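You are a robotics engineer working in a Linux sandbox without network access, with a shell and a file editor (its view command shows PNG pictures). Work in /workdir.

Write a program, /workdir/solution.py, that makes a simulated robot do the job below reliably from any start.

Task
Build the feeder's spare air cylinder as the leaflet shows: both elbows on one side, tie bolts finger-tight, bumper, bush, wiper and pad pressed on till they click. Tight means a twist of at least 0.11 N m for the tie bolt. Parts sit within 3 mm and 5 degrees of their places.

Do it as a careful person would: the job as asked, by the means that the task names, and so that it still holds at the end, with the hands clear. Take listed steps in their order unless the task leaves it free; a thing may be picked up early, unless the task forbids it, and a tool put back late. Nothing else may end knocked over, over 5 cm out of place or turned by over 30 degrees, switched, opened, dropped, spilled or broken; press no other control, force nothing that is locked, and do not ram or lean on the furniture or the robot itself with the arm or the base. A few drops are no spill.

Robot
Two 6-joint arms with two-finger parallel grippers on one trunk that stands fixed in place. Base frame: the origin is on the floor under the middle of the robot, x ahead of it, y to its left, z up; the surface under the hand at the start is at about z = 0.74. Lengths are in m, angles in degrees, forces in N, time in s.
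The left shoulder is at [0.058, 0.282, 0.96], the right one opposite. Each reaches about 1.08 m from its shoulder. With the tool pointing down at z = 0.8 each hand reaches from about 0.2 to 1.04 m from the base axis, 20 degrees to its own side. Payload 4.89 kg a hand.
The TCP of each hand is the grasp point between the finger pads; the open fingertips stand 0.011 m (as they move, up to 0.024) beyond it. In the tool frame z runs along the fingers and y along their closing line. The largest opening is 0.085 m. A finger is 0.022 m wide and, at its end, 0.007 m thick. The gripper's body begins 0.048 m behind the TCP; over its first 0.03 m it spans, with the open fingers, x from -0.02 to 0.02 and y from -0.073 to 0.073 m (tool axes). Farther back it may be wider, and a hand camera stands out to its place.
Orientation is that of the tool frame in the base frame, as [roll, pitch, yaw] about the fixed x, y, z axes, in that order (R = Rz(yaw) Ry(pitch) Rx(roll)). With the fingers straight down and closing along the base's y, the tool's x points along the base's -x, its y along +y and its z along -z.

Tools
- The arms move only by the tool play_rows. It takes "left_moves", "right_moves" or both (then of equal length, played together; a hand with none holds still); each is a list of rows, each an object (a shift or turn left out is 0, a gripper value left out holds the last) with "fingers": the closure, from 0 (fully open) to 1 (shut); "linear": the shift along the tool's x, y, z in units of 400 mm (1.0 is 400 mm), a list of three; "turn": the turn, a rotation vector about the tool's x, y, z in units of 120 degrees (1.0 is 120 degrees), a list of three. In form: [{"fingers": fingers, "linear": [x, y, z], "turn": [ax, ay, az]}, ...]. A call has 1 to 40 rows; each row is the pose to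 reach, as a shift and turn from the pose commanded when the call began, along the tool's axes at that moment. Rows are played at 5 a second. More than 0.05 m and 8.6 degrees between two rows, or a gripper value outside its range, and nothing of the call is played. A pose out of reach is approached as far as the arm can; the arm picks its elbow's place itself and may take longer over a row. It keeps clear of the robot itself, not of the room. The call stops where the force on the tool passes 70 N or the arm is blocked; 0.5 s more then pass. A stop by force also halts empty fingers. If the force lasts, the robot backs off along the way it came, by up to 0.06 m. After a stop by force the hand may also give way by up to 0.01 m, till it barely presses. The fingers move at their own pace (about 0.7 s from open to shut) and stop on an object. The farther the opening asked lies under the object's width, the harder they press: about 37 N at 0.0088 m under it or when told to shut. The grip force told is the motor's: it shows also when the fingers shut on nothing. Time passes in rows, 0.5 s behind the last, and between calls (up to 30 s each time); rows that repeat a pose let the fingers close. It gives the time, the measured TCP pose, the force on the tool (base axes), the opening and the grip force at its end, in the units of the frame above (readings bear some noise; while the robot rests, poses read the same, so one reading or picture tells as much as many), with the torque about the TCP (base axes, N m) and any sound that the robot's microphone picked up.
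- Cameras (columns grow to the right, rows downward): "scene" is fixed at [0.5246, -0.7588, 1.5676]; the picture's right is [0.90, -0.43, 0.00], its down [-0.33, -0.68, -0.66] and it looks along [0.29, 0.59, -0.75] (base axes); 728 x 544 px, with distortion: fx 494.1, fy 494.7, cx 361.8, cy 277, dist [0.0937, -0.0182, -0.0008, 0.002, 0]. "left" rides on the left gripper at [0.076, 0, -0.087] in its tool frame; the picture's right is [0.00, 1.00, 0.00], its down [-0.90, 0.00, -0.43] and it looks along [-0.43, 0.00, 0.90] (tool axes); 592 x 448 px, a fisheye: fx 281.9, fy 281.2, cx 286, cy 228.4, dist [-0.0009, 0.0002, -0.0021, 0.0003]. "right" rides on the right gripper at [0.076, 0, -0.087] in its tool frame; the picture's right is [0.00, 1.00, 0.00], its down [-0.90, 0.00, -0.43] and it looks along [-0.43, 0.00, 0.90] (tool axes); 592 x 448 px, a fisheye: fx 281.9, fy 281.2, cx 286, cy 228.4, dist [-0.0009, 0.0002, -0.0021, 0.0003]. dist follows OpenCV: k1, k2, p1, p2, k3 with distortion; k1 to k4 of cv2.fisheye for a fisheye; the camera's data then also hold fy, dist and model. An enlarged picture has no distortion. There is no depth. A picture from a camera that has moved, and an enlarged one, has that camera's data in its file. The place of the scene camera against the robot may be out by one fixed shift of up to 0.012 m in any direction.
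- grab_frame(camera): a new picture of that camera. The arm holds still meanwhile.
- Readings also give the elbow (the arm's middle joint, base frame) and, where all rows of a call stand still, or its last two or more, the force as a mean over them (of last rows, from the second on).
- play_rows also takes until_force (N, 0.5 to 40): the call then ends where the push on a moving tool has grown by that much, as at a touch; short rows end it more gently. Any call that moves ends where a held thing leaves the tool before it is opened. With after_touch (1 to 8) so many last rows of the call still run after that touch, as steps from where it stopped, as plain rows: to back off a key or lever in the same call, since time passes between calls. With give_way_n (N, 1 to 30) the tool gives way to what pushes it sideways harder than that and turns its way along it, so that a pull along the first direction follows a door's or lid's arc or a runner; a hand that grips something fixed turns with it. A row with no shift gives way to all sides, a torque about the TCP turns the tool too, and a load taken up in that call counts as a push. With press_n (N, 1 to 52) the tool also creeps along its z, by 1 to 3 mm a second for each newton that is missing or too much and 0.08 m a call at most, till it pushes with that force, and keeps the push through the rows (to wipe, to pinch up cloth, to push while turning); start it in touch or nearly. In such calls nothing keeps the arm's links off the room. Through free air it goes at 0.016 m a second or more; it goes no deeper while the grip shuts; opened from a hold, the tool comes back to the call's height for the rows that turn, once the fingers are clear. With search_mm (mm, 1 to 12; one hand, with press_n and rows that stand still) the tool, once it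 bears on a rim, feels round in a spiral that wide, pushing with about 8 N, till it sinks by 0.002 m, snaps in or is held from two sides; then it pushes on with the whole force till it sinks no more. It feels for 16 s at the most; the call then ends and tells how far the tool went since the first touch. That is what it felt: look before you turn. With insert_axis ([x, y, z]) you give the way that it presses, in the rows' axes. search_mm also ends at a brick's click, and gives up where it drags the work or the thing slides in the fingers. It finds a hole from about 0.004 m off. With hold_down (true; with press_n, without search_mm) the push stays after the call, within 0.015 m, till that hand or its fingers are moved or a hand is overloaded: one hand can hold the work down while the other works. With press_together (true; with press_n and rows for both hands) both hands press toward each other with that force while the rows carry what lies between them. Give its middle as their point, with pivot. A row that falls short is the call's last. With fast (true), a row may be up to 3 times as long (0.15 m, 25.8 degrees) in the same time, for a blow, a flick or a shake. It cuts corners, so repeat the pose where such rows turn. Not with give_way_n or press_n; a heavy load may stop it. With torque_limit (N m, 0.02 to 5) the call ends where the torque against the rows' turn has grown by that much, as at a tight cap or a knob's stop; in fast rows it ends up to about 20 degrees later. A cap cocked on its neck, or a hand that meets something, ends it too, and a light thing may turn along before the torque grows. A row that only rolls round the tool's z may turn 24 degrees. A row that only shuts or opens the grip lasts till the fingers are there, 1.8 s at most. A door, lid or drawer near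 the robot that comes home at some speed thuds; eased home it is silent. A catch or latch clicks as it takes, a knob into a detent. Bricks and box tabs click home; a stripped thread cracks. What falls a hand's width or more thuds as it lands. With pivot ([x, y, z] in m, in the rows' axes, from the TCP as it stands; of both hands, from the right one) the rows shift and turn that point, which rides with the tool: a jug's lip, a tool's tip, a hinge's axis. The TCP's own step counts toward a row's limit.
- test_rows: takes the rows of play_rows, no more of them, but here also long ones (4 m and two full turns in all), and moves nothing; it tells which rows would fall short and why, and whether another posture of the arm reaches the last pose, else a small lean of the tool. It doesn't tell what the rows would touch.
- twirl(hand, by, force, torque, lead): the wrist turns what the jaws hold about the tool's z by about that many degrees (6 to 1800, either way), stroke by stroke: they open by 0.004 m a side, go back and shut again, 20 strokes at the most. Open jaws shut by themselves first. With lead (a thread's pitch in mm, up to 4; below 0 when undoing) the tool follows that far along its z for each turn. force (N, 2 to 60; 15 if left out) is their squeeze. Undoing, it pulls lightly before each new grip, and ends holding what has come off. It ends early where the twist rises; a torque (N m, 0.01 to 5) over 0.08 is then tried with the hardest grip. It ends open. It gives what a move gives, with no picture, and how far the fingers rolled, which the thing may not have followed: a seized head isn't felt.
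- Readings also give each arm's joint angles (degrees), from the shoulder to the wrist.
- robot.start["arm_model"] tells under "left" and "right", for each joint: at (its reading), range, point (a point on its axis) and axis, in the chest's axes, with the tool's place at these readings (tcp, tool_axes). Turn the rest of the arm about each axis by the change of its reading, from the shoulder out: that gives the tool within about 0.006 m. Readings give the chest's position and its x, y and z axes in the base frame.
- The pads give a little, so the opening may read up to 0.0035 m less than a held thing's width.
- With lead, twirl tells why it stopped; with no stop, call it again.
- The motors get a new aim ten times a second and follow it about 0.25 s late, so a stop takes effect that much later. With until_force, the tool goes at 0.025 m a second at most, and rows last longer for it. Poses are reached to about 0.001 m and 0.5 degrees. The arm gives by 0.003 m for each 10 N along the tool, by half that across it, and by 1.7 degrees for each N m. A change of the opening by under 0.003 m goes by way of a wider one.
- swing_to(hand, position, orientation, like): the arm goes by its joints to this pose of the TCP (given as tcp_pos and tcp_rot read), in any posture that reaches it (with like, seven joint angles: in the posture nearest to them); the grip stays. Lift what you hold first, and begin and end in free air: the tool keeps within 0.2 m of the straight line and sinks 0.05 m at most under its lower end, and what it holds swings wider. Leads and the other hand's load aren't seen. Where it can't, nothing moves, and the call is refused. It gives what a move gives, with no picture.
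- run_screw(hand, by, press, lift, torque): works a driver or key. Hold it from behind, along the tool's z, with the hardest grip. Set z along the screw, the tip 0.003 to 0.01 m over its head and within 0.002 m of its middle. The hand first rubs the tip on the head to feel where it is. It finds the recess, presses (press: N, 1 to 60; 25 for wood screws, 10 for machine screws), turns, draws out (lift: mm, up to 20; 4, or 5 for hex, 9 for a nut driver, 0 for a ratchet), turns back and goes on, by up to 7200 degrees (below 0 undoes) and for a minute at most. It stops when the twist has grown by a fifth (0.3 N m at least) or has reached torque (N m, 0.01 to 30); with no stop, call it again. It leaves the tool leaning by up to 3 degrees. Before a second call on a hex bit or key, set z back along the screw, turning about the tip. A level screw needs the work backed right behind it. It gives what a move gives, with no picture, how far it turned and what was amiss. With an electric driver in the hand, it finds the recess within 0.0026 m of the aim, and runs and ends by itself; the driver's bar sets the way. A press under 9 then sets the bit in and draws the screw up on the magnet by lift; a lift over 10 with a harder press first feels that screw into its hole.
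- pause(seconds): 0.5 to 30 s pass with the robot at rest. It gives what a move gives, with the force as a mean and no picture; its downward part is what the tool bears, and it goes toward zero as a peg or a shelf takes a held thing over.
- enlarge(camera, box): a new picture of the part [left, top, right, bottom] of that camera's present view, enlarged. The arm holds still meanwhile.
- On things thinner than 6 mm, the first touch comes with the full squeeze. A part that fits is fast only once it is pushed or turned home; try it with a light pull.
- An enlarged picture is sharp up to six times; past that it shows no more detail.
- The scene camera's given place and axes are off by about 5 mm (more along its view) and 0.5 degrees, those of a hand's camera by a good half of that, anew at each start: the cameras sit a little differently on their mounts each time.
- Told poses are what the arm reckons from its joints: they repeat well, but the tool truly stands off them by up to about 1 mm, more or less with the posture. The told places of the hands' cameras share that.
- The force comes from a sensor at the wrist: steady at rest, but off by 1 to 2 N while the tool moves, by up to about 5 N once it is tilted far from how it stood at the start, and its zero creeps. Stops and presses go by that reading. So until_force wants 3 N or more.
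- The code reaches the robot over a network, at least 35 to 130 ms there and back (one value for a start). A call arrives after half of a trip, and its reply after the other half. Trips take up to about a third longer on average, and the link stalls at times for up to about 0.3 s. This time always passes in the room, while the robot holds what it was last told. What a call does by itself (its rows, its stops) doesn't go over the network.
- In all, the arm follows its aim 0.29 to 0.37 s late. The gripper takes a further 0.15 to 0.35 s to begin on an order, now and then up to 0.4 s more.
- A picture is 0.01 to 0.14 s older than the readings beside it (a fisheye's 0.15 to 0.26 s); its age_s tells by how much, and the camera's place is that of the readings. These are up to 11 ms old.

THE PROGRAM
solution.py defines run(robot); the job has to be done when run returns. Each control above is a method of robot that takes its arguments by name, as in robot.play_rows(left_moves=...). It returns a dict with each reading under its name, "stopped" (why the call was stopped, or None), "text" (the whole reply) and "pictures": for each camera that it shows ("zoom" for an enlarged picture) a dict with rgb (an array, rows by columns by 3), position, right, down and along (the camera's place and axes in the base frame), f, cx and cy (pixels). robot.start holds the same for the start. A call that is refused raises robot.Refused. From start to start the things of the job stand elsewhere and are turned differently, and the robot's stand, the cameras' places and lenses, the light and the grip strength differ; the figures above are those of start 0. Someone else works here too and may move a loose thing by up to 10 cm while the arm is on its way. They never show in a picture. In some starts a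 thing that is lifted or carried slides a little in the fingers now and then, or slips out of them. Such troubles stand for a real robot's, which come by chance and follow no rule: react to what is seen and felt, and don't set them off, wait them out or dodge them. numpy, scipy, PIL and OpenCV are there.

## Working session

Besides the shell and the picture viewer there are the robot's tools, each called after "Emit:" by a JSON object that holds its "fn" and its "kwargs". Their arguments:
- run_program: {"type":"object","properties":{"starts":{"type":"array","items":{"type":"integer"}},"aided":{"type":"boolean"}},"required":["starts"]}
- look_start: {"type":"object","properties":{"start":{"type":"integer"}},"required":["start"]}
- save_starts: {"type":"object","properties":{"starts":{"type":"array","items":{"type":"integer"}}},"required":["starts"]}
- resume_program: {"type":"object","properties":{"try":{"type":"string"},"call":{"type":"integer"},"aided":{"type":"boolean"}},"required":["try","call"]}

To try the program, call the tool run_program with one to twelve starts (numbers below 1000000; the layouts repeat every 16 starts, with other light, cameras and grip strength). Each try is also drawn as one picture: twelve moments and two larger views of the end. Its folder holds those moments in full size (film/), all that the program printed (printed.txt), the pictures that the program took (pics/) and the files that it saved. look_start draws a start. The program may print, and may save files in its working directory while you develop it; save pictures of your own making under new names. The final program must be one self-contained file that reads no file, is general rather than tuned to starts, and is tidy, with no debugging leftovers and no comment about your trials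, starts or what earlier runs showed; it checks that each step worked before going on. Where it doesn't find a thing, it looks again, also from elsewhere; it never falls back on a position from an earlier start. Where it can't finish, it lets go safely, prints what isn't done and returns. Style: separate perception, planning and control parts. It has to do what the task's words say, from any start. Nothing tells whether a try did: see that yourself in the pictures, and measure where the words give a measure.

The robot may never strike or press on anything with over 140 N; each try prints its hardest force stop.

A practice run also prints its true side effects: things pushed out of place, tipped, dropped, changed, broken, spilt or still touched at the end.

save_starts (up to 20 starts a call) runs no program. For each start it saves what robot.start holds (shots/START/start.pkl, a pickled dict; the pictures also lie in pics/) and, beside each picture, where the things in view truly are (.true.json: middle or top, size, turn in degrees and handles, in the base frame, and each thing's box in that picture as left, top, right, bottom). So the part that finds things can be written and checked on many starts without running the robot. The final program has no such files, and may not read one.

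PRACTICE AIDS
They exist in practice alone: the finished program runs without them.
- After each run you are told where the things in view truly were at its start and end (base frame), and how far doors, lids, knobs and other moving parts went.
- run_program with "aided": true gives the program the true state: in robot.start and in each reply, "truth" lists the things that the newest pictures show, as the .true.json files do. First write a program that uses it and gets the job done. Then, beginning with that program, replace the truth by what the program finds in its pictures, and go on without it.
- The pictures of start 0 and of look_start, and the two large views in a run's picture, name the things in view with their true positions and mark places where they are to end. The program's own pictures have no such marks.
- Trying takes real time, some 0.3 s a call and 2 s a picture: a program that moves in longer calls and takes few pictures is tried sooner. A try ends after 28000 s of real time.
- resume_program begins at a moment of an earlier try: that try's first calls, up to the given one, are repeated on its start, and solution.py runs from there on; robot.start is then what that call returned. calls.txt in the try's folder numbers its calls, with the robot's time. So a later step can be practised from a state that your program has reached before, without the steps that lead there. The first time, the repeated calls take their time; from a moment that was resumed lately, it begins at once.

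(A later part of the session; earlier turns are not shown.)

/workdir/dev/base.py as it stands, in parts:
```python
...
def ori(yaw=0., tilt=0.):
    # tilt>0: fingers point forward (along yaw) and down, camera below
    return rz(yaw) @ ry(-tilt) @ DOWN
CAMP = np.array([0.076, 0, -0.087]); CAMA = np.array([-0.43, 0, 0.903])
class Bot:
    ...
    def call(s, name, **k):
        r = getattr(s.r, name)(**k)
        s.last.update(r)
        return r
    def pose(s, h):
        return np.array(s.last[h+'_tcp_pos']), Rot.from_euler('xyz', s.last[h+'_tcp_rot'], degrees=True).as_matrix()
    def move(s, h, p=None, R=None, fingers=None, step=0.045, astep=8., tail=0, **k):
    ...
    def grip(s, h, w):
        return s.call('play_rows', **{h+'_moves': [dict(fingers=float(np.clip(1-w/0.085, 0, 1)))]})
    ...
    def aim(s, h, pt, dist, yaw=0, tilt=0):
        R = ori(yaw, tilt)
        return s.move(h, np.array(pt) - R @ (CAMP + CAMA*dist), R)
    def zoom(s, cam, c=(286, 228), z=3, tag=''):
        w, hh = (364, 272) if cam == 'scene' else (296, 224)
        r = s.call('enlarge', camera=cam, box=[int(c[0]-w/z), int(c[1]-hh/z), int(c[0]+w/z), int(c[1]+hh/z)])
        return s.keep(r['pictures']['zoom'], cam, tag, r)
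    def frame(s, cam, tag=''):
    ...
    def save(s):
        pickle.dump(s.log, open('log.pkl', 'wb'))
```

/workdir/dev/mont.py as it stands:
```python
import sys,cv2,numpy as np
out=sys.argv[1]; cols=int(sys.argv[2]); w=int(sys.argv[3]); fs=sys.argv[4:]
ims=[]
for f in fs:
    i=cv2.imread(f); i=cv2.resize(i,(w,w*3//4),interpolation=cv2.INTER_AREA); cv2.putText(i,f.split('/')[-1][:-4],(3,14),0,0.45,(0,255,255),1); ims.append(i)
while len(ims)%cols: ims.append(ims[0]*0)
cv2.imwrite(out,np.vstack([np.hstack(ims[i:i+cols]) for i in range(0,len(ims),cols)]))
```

```bash
cd /workdir && head -c 1000 runs/004_start0/printed.txt; python3 dev/mont.py pics/m.png 3 592 $(ls runs/004_start0/pics/*zoom.png | head -3);  python3 dev/mont.py pics/m2.png 3 592 $(ls runs/004_start0/pics/*zoom.png | tail -9)
```

```text
 t 6.1 [0.5504, 0.2411, 1.1114] [-173.6, 60.1, 102.1] F [-2.7, 3.3, 1.7] T [-0.08, -0.1, 0.29] o 0.0852 0.0 stopped in row 14 (left hand): the arm was blocked; the commanded pose is now the measured one ["left joints allow a turn about the tool's z of: [60.0, -290.0]", 'the left forearm leant on something, up to 24 N', 'stops so far: 1', 'stopped in row 14 (left hand): the arm was blocked; the commanded pose is now the measured one']
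[-20.2, -1.5, 0.0, 108.0, 81.3, 33.1, -115.6]
0.085 t 13.3 [0.5502, -0.1501, 1.0] [-179.7, -0.2, -90.3] F [0.0, 0.1, 0.5] T [-0.01, 0.0, -0.01] o 0.0852 0.1 None ["right joints allow a turn about the tool's z of: [250.0, -100.0]", 'stops so far: 2']
0.06 t 14.8 [0.5502, -0.1501, 1.0] [-179.7, -0.2, -90.3] F [-0.1, -0.1, 0.6] T [0.02, -0.02, -0.01] o 0.0605 0.1 None ["right joints allow a turn about the tool's z of: [250.0, -100.0]", 'stops so far: 2']
0.04 t 16.5 [0.5502, -0.1501, 1.0] [-179.7, -0.2, -90.3] F [0.1, 0.0, 0.5] T [0.0, 0.01, -0.01] o 0.0404 0
```

View /workdir/pics/m.png

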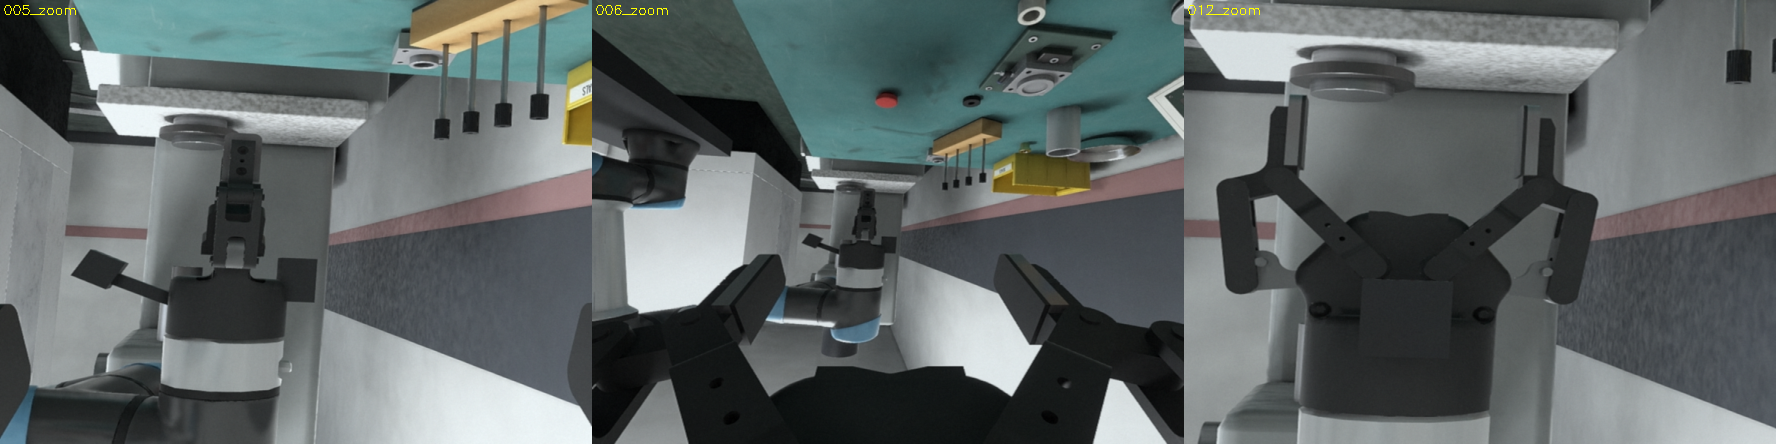

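View /workdir/pics/m2.png

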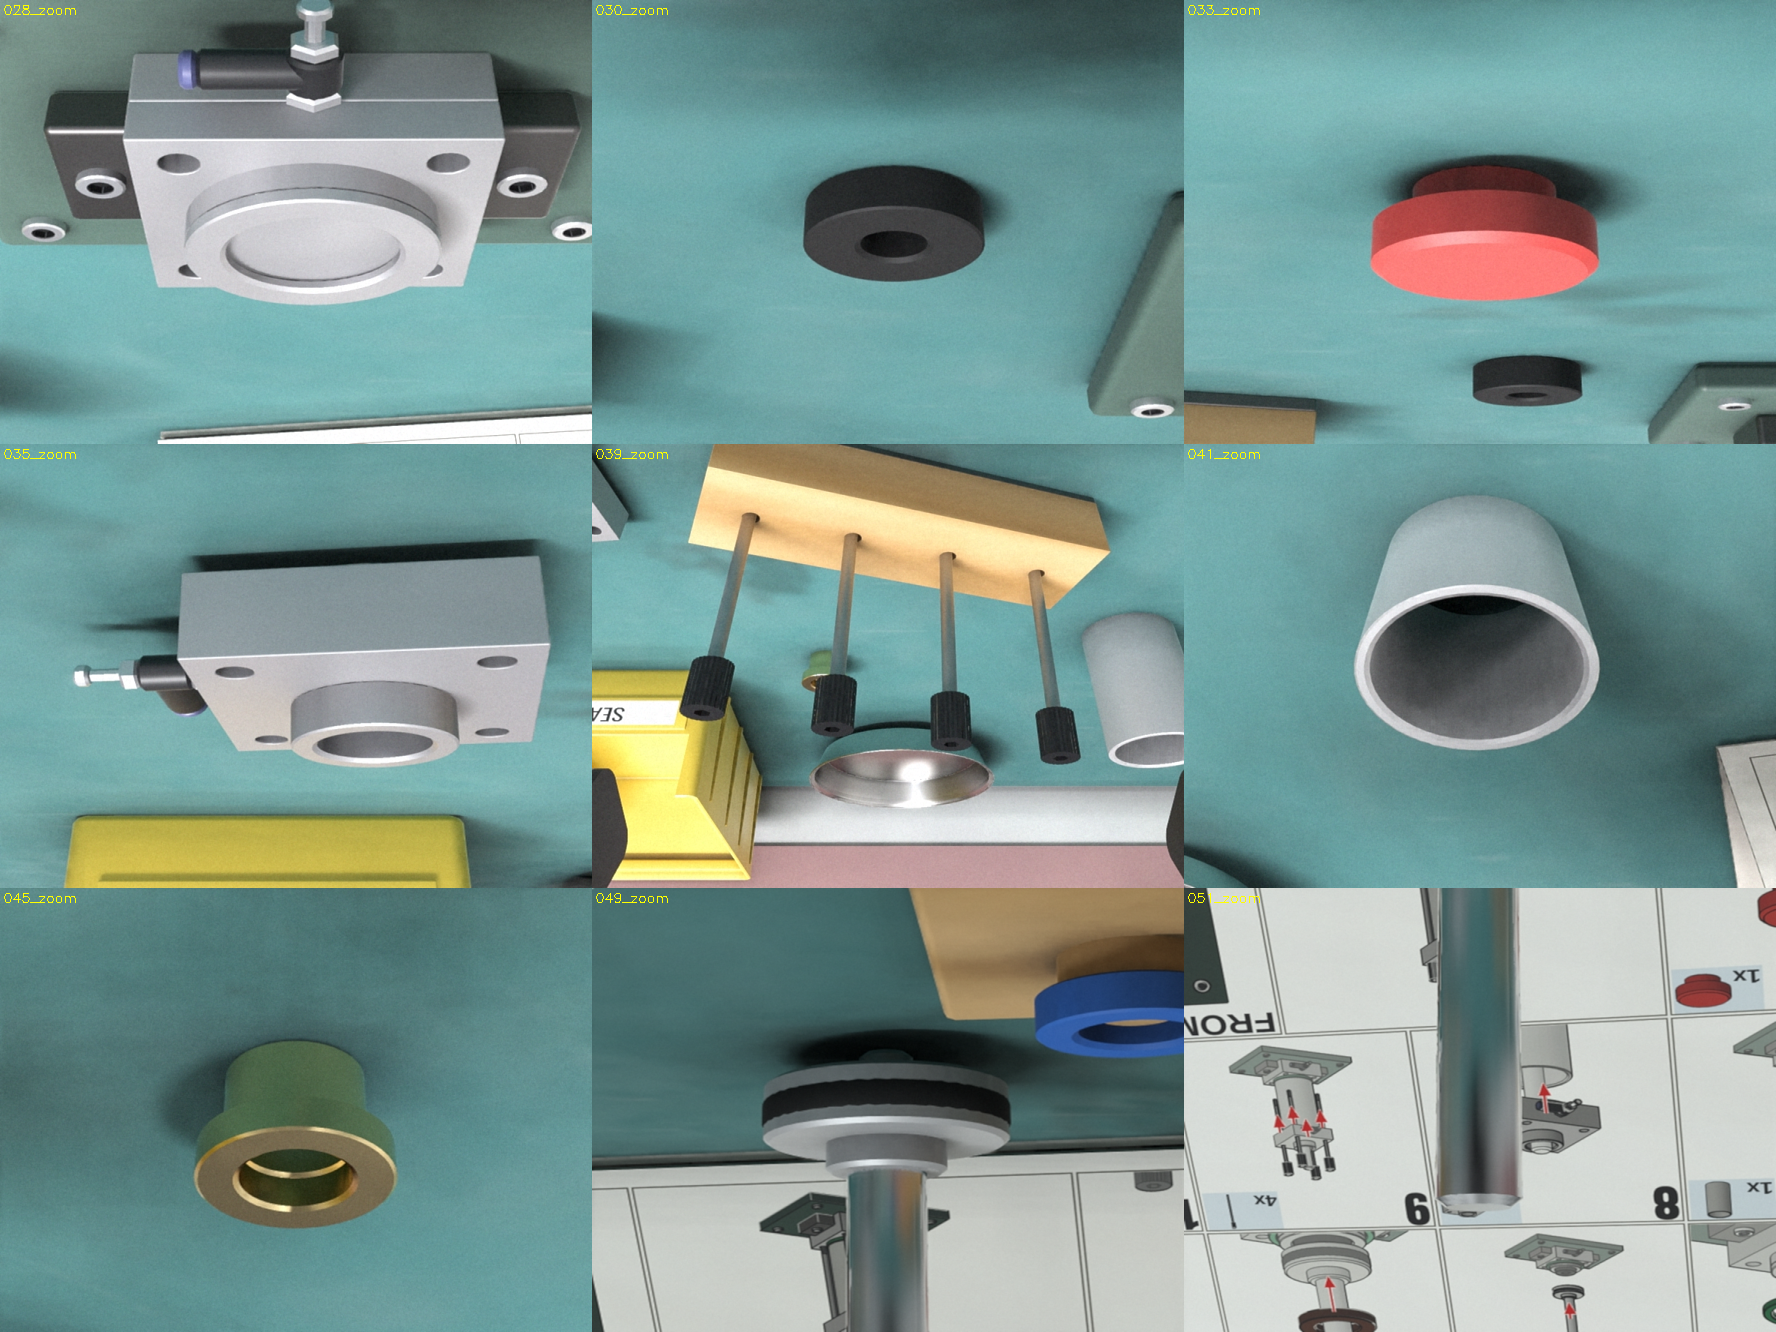

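```bash
cd /workdir && cat > dev/cam.py <<'EOF'
import numpy as np, cv2, pickle
def proj(p, X):
    d = np.asarray(X,float)-p['position']
    x,y,z = d@p['right'], d@p['down'], d@p['along']
    m = p.get('model'); fy=p.get('fy',p['f'])
    if m=='fisheye':
        r=np.hypot(x,y)+1e-12; t=np.arctan2(r,z); k=p['dist']; td=t*(1+k[0]*t**2+k[1]*t**4+k[2]*t**6+k[3]*t**8)
        a,b=x*td/r,y*td/r
    else:
        z=np.maximum(z,1e-6); a,b=x/z,y/z
        if m=='radial':
            k1,k2,p1,p2,k3=p['dist']; r2=np.minimum(a*a+b*b,3); s=1+k1*r2+k2*r2**2+k3*r2**3
            a,b=a*s+2*p1*a*b+p2*(r2+2*a*a), b*s+p1*(r2+2*b*b)+2*p2*a*b
    return np.stack([p['cx']+p['f']*a,p['cy']+fy*b],-1)
def rect(p, o, ex, ey, nx, ny):
    u,v=np.meshgrid(np.arange(nx),np.arange(ny))
    X=np.array(o)+u[...,None]*np.array(ex)+v[...,None]*np.array(ey)
    q=proj(p,X).astype(np.float32)
    return cv2.remap(p['rgb'],q[...,0],q[...,1],cv2.INTER_CUBIC)[...,::-1].copy()
EOF
cat > dev/g.py <<'EOF'
from cam import *
L=pickle.load(open('../runs/004_start0/log.pkl','rb'))
ims=[]
for i in (0,2,4,6):
    s=0.0004
    im=rect(L[i],[0.55-0.11,-0.15,1.2],[s,0,0],[0,0,-s],500,600)
    im=(255*(im/255.)**0.55).astype(np.uint8)
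    for k in range(-10,10,2):
        x=int((0.11+k*0.01)/s); cv2.line(im,(x,0),(x,600),(0,200,0) if k else (0,0,255),1); cv2.putText(im,str(k*10),(x+2,12),0,0.4,(0,0,255))
    for k in range(-2,20,2):
        y=int((0.2-k*0.01)/s); cv2.line(im,(0,y),(500,y),(0,200,0) if k else (0,0,255),1); cv2.putText(im,str(k*10),(2,y-2),0,0.4,(0,0,255))
    ims.append(im)
cv2.imwrite('../pics/m.png',np.hstack(ims))
ims=[]
for k in range(16):
    st=pickle.load(open(f'../shots/{k}/start.pkl','rb'))
    s=0.004
    im=rect(st['pictures']['scene'],[1.45,1.0,0.74],[0,-s,0],[-s,0,0],480,330)
    for y in np.arange(-0.8,1.0,0.2):
        for x in np.arange(0.2,1.5,0.2):
            cv2.circle(im,(int((1-y)/s),int((1.45-x)/s)),2,(0,0,255) if abs(y)<.01 or abs(x-0.8)<.01 else (0,255,255),-1)
    cv2.putText(im,str(k),(2,20),0,0.7,(0,255,0),2)
    ims.append(im)
cv2.imwrite('../pics/m2.png',np.vstack([np.hstack(ims[i:i+4]) for i in range(0,16,4)]))
EOF
cd dev && python3 g.py
```

```text
(no output)
```

View /workdir/pics/m.png

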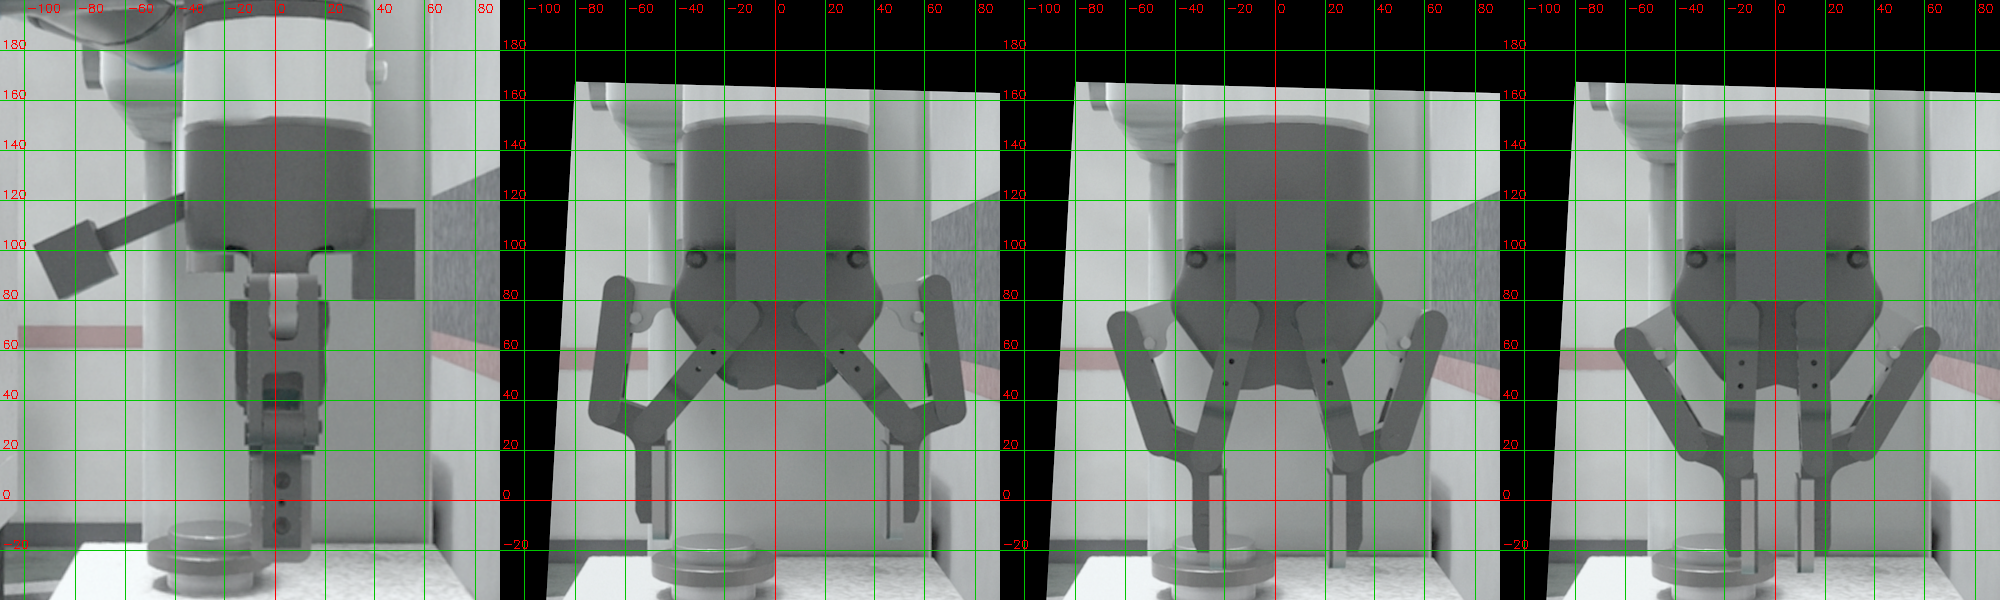

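View /workdir/pics/m2.png

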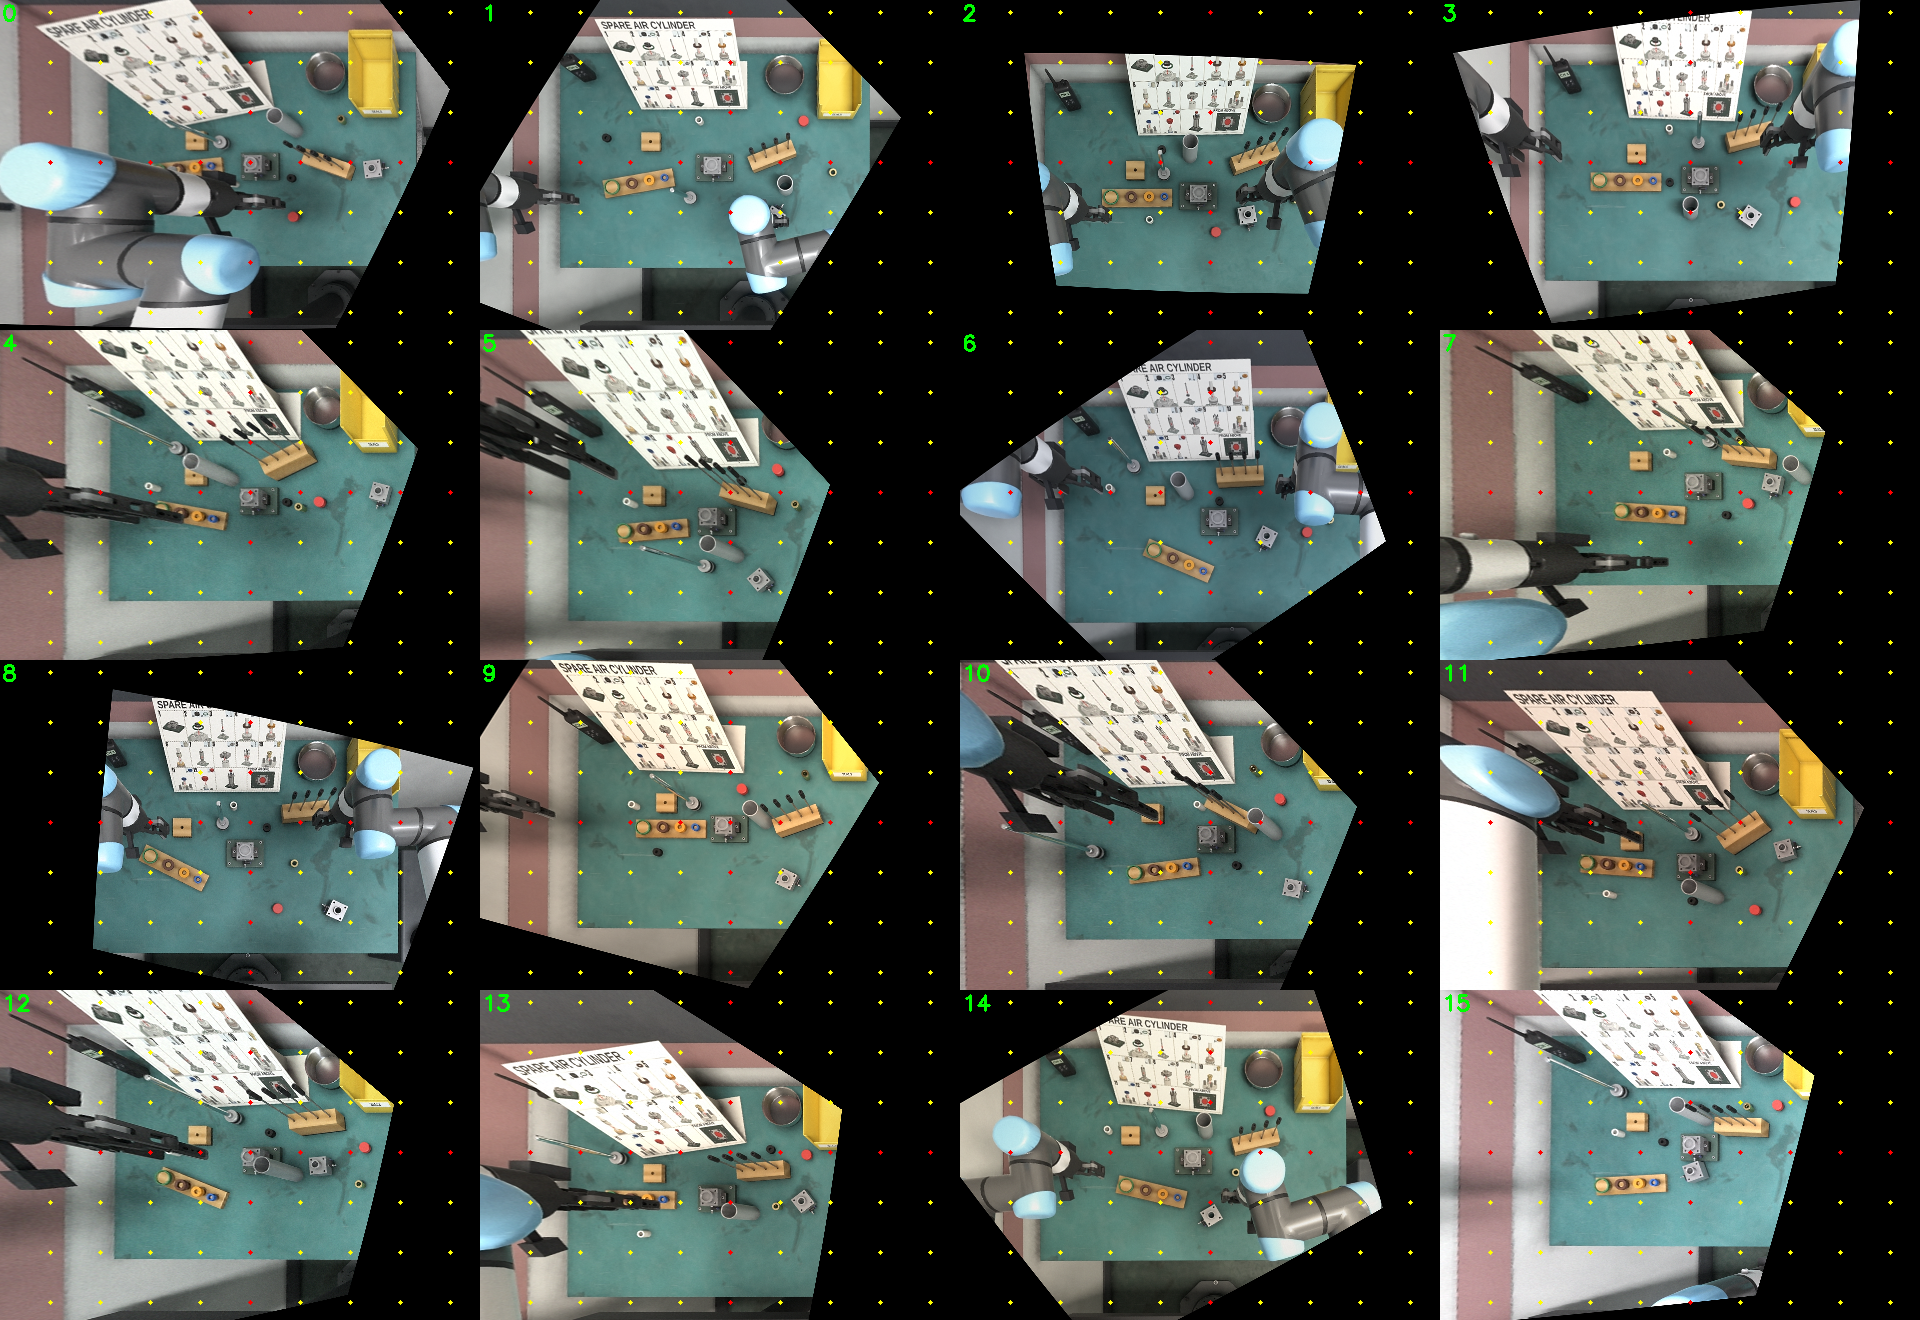

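```bash
cd /workdir/dev && cat > g.py <<'EOF'
from cam import *
from scipy.spatial.transform import Rotation as Rot
np.set_printoptions(precision=4, suppress=True, linewidth=200)
L=pickle.load(open('../runs/004_start0/log.pkl','rb'))+pickle.load(open('../runs/003_start0/log.pkl','rb'))
for i,l in enumerate(L):
    p,R=l['left'] if l['cam']=='left' else l['right_pose']
    if i%2==0: print(i,l['cam'],l['tag'],R.T@(l['position']-p),R.T@l['along'],R.T@l['right'],l['f'],l['cx'],l['cy'],l['rgb'].shape)
for k in range(5):
    st=pickle.load(open(f'../shots/{k}/start.pkl','rb'))
    for h in ('left','right'):
        R=Rot.from_euler('xyz',st[h+'_tcp_rot'],degrees=True).as_matrix(); l=st['pictures'][h]
        print(k,h,R.T@(l['position']-st[h+'_tcp_pos']),R.T@l['along'], np.array(st['arm_model'][h]['tcp'])+[0,0,0.96]-st[h+'_tcp_pos'])
EOF
python3 g.py
```

```text
0 left gside [ 0.0767  0.     -0.087 ] [-0.4314 -0.0006  0.9021] [0.0007 1.0001 0.001 ] 791.2 297.5 298.6 (592, 592, 3)
2 left gfront [ 0.0768 -0.0002 -0.0869] [-0.4307 -0.0005  0.9026] [0.0008 1.     0.001 ] 1236.4 298.1 300.1 (592, 592, 3)
4 left gfront [ 0.0768 -0.0002 -0.0868] [-0.4306 -0.0004  0.9026] [0.0009 1.     0.0009] 1236.4 298.1 300.1 (592, 592, 3)
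6 left gfront [ 0.0768 -0.0002 -0.0868] [-0.4306 -0.0004  0.9026] [0.0009 1.     0.0009] 1236.4 298.1 300.1 (592, 592, 3)
8 right side [ 0.0758 -0.0008 -0.0847] [-0.4292  0.0002  0.9032] [0.001  1.     0.0004] 1236.4 298.1 300.1 (592, 592, 3)
10 right side [ 0.076  -0.0008 -0.0852] [-0.4282 -0.0009  0.9038] [0.0008 1.     0.0013] 1236.4 298.1 300.1 (592, 592, 3)
12 right bolts [ 0.0758 -0.0006 -0.0848] [-0.4297  0.0002  0.9029] [-0.0003  1.     -0.0004] 791.2 297.5 298.6 (592, 592, 3)
14 right bush [ 0.0765 -0.0016 -0.0855] [-0.4302  0.0003  0.9027] [ 0.0004  1.     -0.0002] 1659.2 298.9 301.6 (592, 592, 3)
16 left rodtop [ 0.0767  0.0005 -0.0868] [-0.4305 -0.      0.9026] [0.0006 1.     0.0004] 1368.5 298.4 300.2 (592, 592, 3)
18 right  [ 0.0751 -0.0009 -0.0856] [-0.4301  0.0011  0.9028] [ 0.0011  1.     -0.0006] 791.2 297.5 298.6 (592, 592, 3)
20 right fix [ 0.0769 -0.001  -0.0853] [-0.4295  0.0012  0.903 ] [-0.0002  1.     -0.0014] 1085.5 295.8 297.6 (592, 592, 3)
22 right fix [ 0.0772  0.001  -0.0855] [-0.4313 -0.0002  0.9022] [0.0007 1.     0.0005] 1085.5 295.8 297.6 (592, 592, 3)
24 left side [ 0.0772  0.0005 -0.0859] [-0.4304  0.0006  0.9027] [0.0018 1.     0.0002] 1368.5 298.4 300.2 (592, 592, 3)
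26 left side [ 0.0771  0.0004 -0.0864] [-0.4297 -0.0005  0.9031] [-0.0002  1.      0.0006] 1368.5 298.4 300.2 (592, 592, 3)
28 left side [ 0.0763  0.0001 -0.0868] [-0.4289 -0.0004  0.9033] [-0.0001  1.      0.0004] 1368.5 298.4 300.2 (592, 592, 3)
0 left [ 0.0765  0.0008 -0.0866] [-0.4299 -0.0007  0.9029] [-0.0001  0.0004  0.    ]
0 right [ 0.075  -0.0009 -0.0856] [-0.4289 -0.0001  0.9033] [0.0001 0.     0.    ]
1 left [ 0.0763 -0.0004 -0.0862] [-0.4299  0.0001  0.9029] [ 0.      0.0002 -0.0001]
1 right [ 0.0769  0.0019 -0.0852] [-0.4309  0.0001  0.9024] [ 0.0002  0.0002 -0.0001]
2 left [ 0.076   0.0001 -0.0864] [-0.4292 -0.003   0.9032] [-0.0001  0.     -0.0001]
2 right [ 0.0765 -0.0013 -0.0857] [-0.4296 -0.0037  0.903 ] [0.0002 0.0001 0.0001]
3 left [ 0.0759  0.0002 -0.0864] [-0.4303 -0.0021  0.9027] [-0.0001  0.0002 -0.0002]
3 right [ 0.0771 -0.0006 -0.0858] [-0.43   -0.0018  0.9028] [ 0.0001 -0.0001 -0.0001]
4 left [ 0.0765 -0.0004 -0.0863] [-0.4319  0.0002  0.9019] [ 0.      0.     -0.0002]
4 right [ 0.0772  0.0007 -0.0857] [-0.4311  0.0011  0.9022] [ 0.     -0.0001  0.0001]
```

```bash
cd /workdir && cat > dev/e3.py <<'EOF'
def run(robot):
    b = Bot(robot)
    F = np.array([0.635,-0.02,0.78])
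    def go(h, pt, d, yaw, tilt, z, tag, zmin=0.97):
        R = ori(yaw, tilt)
        while (np.array(pt) - R @ (CAMP + CAMA*d))[2] < zmin: d += 0.005
        p0,R0 = b.pose(h)
        y0 = np.degrees(np.arctan2(-R0[0,1],R0[1,1]))
        if abs(y0-yaw)>150: b.move(h, None, ori((y0+yaw)/2,0))
        b.aim(h, pt, d, yaw, tilt); b.st(h, tag)
        b.zoom(h, z=min(6,z*d/0.25), tag=tag)
    b.move('left', [0.42,0.33,1.1], ori(0))
    for h in ('right','left'):
        for yaw,tilt,d in ((0,0,.25),(0,-25,.25),(60,0,.3),(120,-10,.25),(150,-25,.25),(30,25,.25),(0,25,.25),(-40,20,.25),(-70,-10,.25),(-130,-15,.25),(0,0,.4)):
            go(h, F, d, yaw, tilt, 4, 'fix')
        b.move(h, [0.42,0.33 if h=='left' else -0.5,1.1], ori(0))
    b.move('right', [0.45,-0.45,0.80], ori(0))
    for w in (0.085,0.058,0.04,0.028,0.015):
        b.grip('right', w)
        b.move('right', [0.45,-0.45,0.74], ori(0), step=0.002, until_force=4); b.st('right', w)
        b.call('pause', seconds=0.5); b.st('right', w)
        b.move('right', [0.45,-0.45,0.775], ori(0))
    b.save()
EOF
cat dev/base.py dev/e3.py > solution.py
cat > dev/a_model.py <<'EOF'
"""Builds the spare air cylinder on its fixture, step by step as the leaflet shows.

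Parts: geometry (shapes of things and of the robot), perception, planning, control, job.
Lengths are in metres and angles in degrees unless a name or a table says otherwise.
"""
from dataclasses import dataclass, replace

import cv2
import numpy as np
from scipy import ndimage
from scipy.spatial.transform import Rotation

# ======================================================================================
# Geometry
# ======================================================================================

MM = 0.001
UP = np.array([0.0, 0.0, 1.0])
TOOL_DOWN = np.diag([-1.0, 1.0, -1.0])
HANDS = ("left", "right")
FULL_OPENING = 0.085
CAMERA_PLACE = np.array([0.076, 0.0, -0.087])
CAMERA_LOOK = np.array([-0.43, 0.0, 0.903])


def unit(v):
    return v / (np.linalg.norm(v, axis=-1, keepdims=True) + 1e-12)


def about_z(angle):
    c, s = np.cos(np.radians(angle)), np.sin(np.radians(angle))
    return np.array([[c, -s, 0.0], [s, c, 0.0], [0.0, 0.0, 1.0]])


def angle_between(a, b):
    return float(np.degrees(np.arccos(np.clip(unit(a) @ unit(b), -1, 1))))


def wrapped(angle, period=360.0):
    return (angle + period / 2) % period - period / 2


@dataclass(frozen=True)
class Frame:
    """A place and an orientation."""
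    p: np.ndarray
    R: np.ndarray

    def __matmul__(self, other):
        return Frame(self.p + self.R @ other.p, self.R @ other.R)

    def inverse(self):
        return Frame(-self.R.T @ self.p, self.R.T)

    def to_world(self, points):
        return points @ self.R.T + self.p

    def to_local(self, points):
        return (points - self.p) @ self.R

    def shifted(self, shift):
        return Frame(self.p + shift, self.R)

    def nudged(self, step):
        """Shifted by step[:3] and turned by step[3:] (radians), along its own axes."""
        return self @ Frame(np.asarray(step[:3]), Rotation.from_rotvec(step[3:]).as_matrix())

    @property
    def axis(self):
        return self.R[:, 2]

    @property
    def lean(self):
        return angle_between(self.axis, UP)

    @property
    def heading(self):
        return float(np.degrees(np.arctan2(self.R[1, 0], self.R[0, 0])))


def upright(place, heading=0.0):
    return Frame(np.array(place, float), about_z(heading))


def tool_turn(yaw, tilt, roll=0.0):
    """Fingers down, then tilted to point towards the heading yaw, with the camera underneath."""
    return Rotation.from_euler("ZYX", [yaw, -tilt, roll], degrees=True).as_matrix() @ TOOL_DOWN


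def tool_angles(R):
    return Rotation.from_matrix(R @ TOOL_DOWN).as_euler("ZYX", degrees=True) * [1, -1, 1]
EOF
```

```text
(no output)
```

Emit:
{"fn": "run_program", "kwargs": {"starts": [11], "aided": true}}

```text
start 11: the program ran to its end; ended at 97 s after 68 calls; force stops 0; side effects: none; picture: runs/005_start11/film.png
truly, at the start (base frame, m): green seal middle [0.635, 0.371, 0.76], turned -94.0 degrees; black cushion middle [0.488, -0.026, 0.746], turned -112.0 degrees; piston rod middle [0.748, -0.037, 0.833], turned -94.0 degrees; brown sensing ring middle [0.629, 0.291, 0.762], turned -94.0 degrees; white stop tube middle [0.513, 0.293, 0.751], turned -148.0 degrees; barrel middle [0.505, -0.117, 0.795], turned -73.0 degrees; front cap middle [0.689, -0.415, 0.761], turned 16.0 degrees; orange bumper middle [0.623, 0.221, 0.762], turned -94.0 degrees; flanged bush middle [0.603, -0.228, 0.754], turned 31.0 degrees; blue wiper middle [0.619, 0.161, 0.762], turned -94.0 degrees; red pusher pad middle [0.45, -0.281, 0.751], turned 6.0 degrees; tie bolt middle [0.712, -0.192, 0.831], turned -56.0 degrees; tie bolt middle [0.737, -0.23, 0.831], turned -56.0 degrees; tie bolt middle [0.762, -0.267, 0.831], turned -56.0 degrees; tie bolt middle [0.787, -0.304, 0.831], turned -56.0 degrees; peg board middle [0.627, 0.271, 0.751], turned -94.0 degrees
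truly, at the end (base frame, m): green seal middle [0.635, 0.371, 0.76], turned -94.0 degrees; black cushion middle [0.488, -0.026, 0.746], turned -112.0 degrees; piston rod middle [0.748, -0.037, 0.833], turned -94.0 degrees; brown sensing ring middle [0.629, 0.291, 0.762], turned -94.0 degrees; white stop tube middle [0.513, 0.293, 0.751], turned -148.0 degrees; barrel middle [0.505, -0.117, 0.795], turned -73.0 degrees; front cap middle [0.689, -0.415, 0.761], turned 16.0 degrees; orange bumper middle [0.623, 0.221, 0.762], turned -94.0 degrees; flanged bush middle [0.603, -0.228, 0.754], turned 31.0 degrees; blue wiper middle [0.619, 0.161, 0.762], turned -94.0 degrees; red pusher pad middle [0.45, -0.281, 0.751], turned 6.0 degrees; tie bolt middle [0.712, -0.192, 0.831], turned -56.0 degrees; tie bolt middle [0.737, -0.23, 0.831], turned -56.0 degrees; tie bolt middle [0.762, -0.267, 0.831], turned -56.0 degrees; tie bolt middle [0.787, -0.304, 0.831], turned -56.0 degrees; bolt holder middle [0.747, -0.248, 0.765], turned -56.0 degrees
498, -0.45, 0.759] [179.9, -0.1, 179.7] F [0.3, -0.1, 1.3] T [0.02, 0.0, 0.01] o 0.0584 0.4 stopped in row 10 (right hand): the force on the tool changed by as much as was asked; the commanded pose now lies on the row's line, as far along as the tool got ["right joints allow a turn about the tool's z of: [200.0, -150.0]", "stopped in row 10 (right hand): the force on the tool changed by as much as was asked; the commanded pose now lies on the row's line, as far along as the tool got"]
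0.058 t 78.7 [0.4498, -0.4501, 0.7591] [179.9, 0.0, 179.7] F [-0.2, -0.4, 1.0] T [0.07, -0.01, 0.0] o 0.0584 0.0 None []
0.04 t 83.3 [0.4503, -0.4498, 0.7624] [179.9, 0.0, -179.8] F [-0.2, -0.2, 0.7] T [0.02, -0.06, 0.02] o 0.0404 0.4 stopped in row 9 (right hand): the force on the tool changed by as much as was asked; the commanded pose now lies on the row's line, as far along as the tool got ["right joints allow a turn about the tool's z of: [200.0, -150.0]", "stopped in row 9 (right hand): the force on the tool changed by as much as was asked; the commanded pose now lies on the row's line, as far along as the tool got"]
0.04 t 84.4 [0.4503, -0.4499, 0.7624] [179.9, 0.0, -179.8] F [-0.4, -0.3, 0.4] T [0.03, -0.06, 0.01] o 0.0404 0.0 None []
0.028 t 89.0 [0.4499, -0.45, 0.7637] [180.0, 0.2, 179.8] F [0.1, -0.1, 1.0] T [0.02, -0.03, 0.0] o 0.0284 0.0 stopped in row 9 (right hand): the force on the tool changed by as much as was asked; the commanded pose now lies on the row's line, as far along as the tool got ["right joints allow a turn about the tool's z of: [200.0, -150.0]", "stopped in row 9 (right hand): the force on the tool changed by as much as was asked; the commanded pose now lies on the row's line, as far along as the tool got"]
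0.028 t 90.1 [0.4499, -0.45, 0.7637] [180.0, 0.3, 179.8] F [-0.2, -0.2, 0.6] T [0.03, -0.02, 0.0] o 0.0284 0.0 None []
0.015 t 94.5 [0.4501, -0.4499, 0.7644] [-179.8, -0.4, -179.7] F [0.1, 0.2, 0.6] T [-0.02, -0.02, 0.0] o 0.0152 0.0 stopped in row 8 (right hand): the force on the tool changed by as much as was asked; the commanded pose now lies on the row's line, as far along as the tool got ["right joints allow a turn about the tool's z of: [200.0, -150.0]", "stopped in row 8 (right hand): the force on the tool changed by as much as was asked; the commanded pose now lies on the row's line, as far along as the tool got"]
0.015 t 95.5 [0.45, -0.4499, 0.7644] [-179.9, -0.3, -179.8] F [0.0, -0.1, 0.6] T [0.02, 0.01, 0.01] o 0.0152 0.2 None []
```

```bash
cd /workdir && cut -c1-150 runs/005_start11/printed.txt | tail -12 | head -4;  python3 dev/mont.py pics/m.png 6 300 $(ls runs/005_start11/pics/*zoom.png | head -12)
```

```text
fix t 55.2 [0.6374, -0.0168, 0.9721] [-180.0, -15.3, 49.9] F [0.1, -0.1, -0.3] T [0.03, 0.01, -0.02] o 0.0852 0.1 None ["left joints allow a turn abou
fix t 59.4 [0.5386, -0.0202, 1.0538] [-179.9, 0.1, -179.9] F [0.8, -0.1, 0.3] T [0.03, 0.11, 0.02] o 0.0852 0.0 None ["left joints allow a turn about 
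0.085 t 71.6 [0.4504, -0.4503, 0.7508] [179.9, -0.1, -179.8] F [-0.3, 0.1, 1.7] T [0.05, -0.02, 0.0] o 0.0852 0.2 stopped in row 28 (right hand): the 
0.085 t 72.7 [0.4504, -0.4503, 0.7509] [179.9, -0.1, -179.8] F [-0.4, -0.1, 1.2] T [0.05, -0.05, 0.01] o 0.0852 0.9 None []
```

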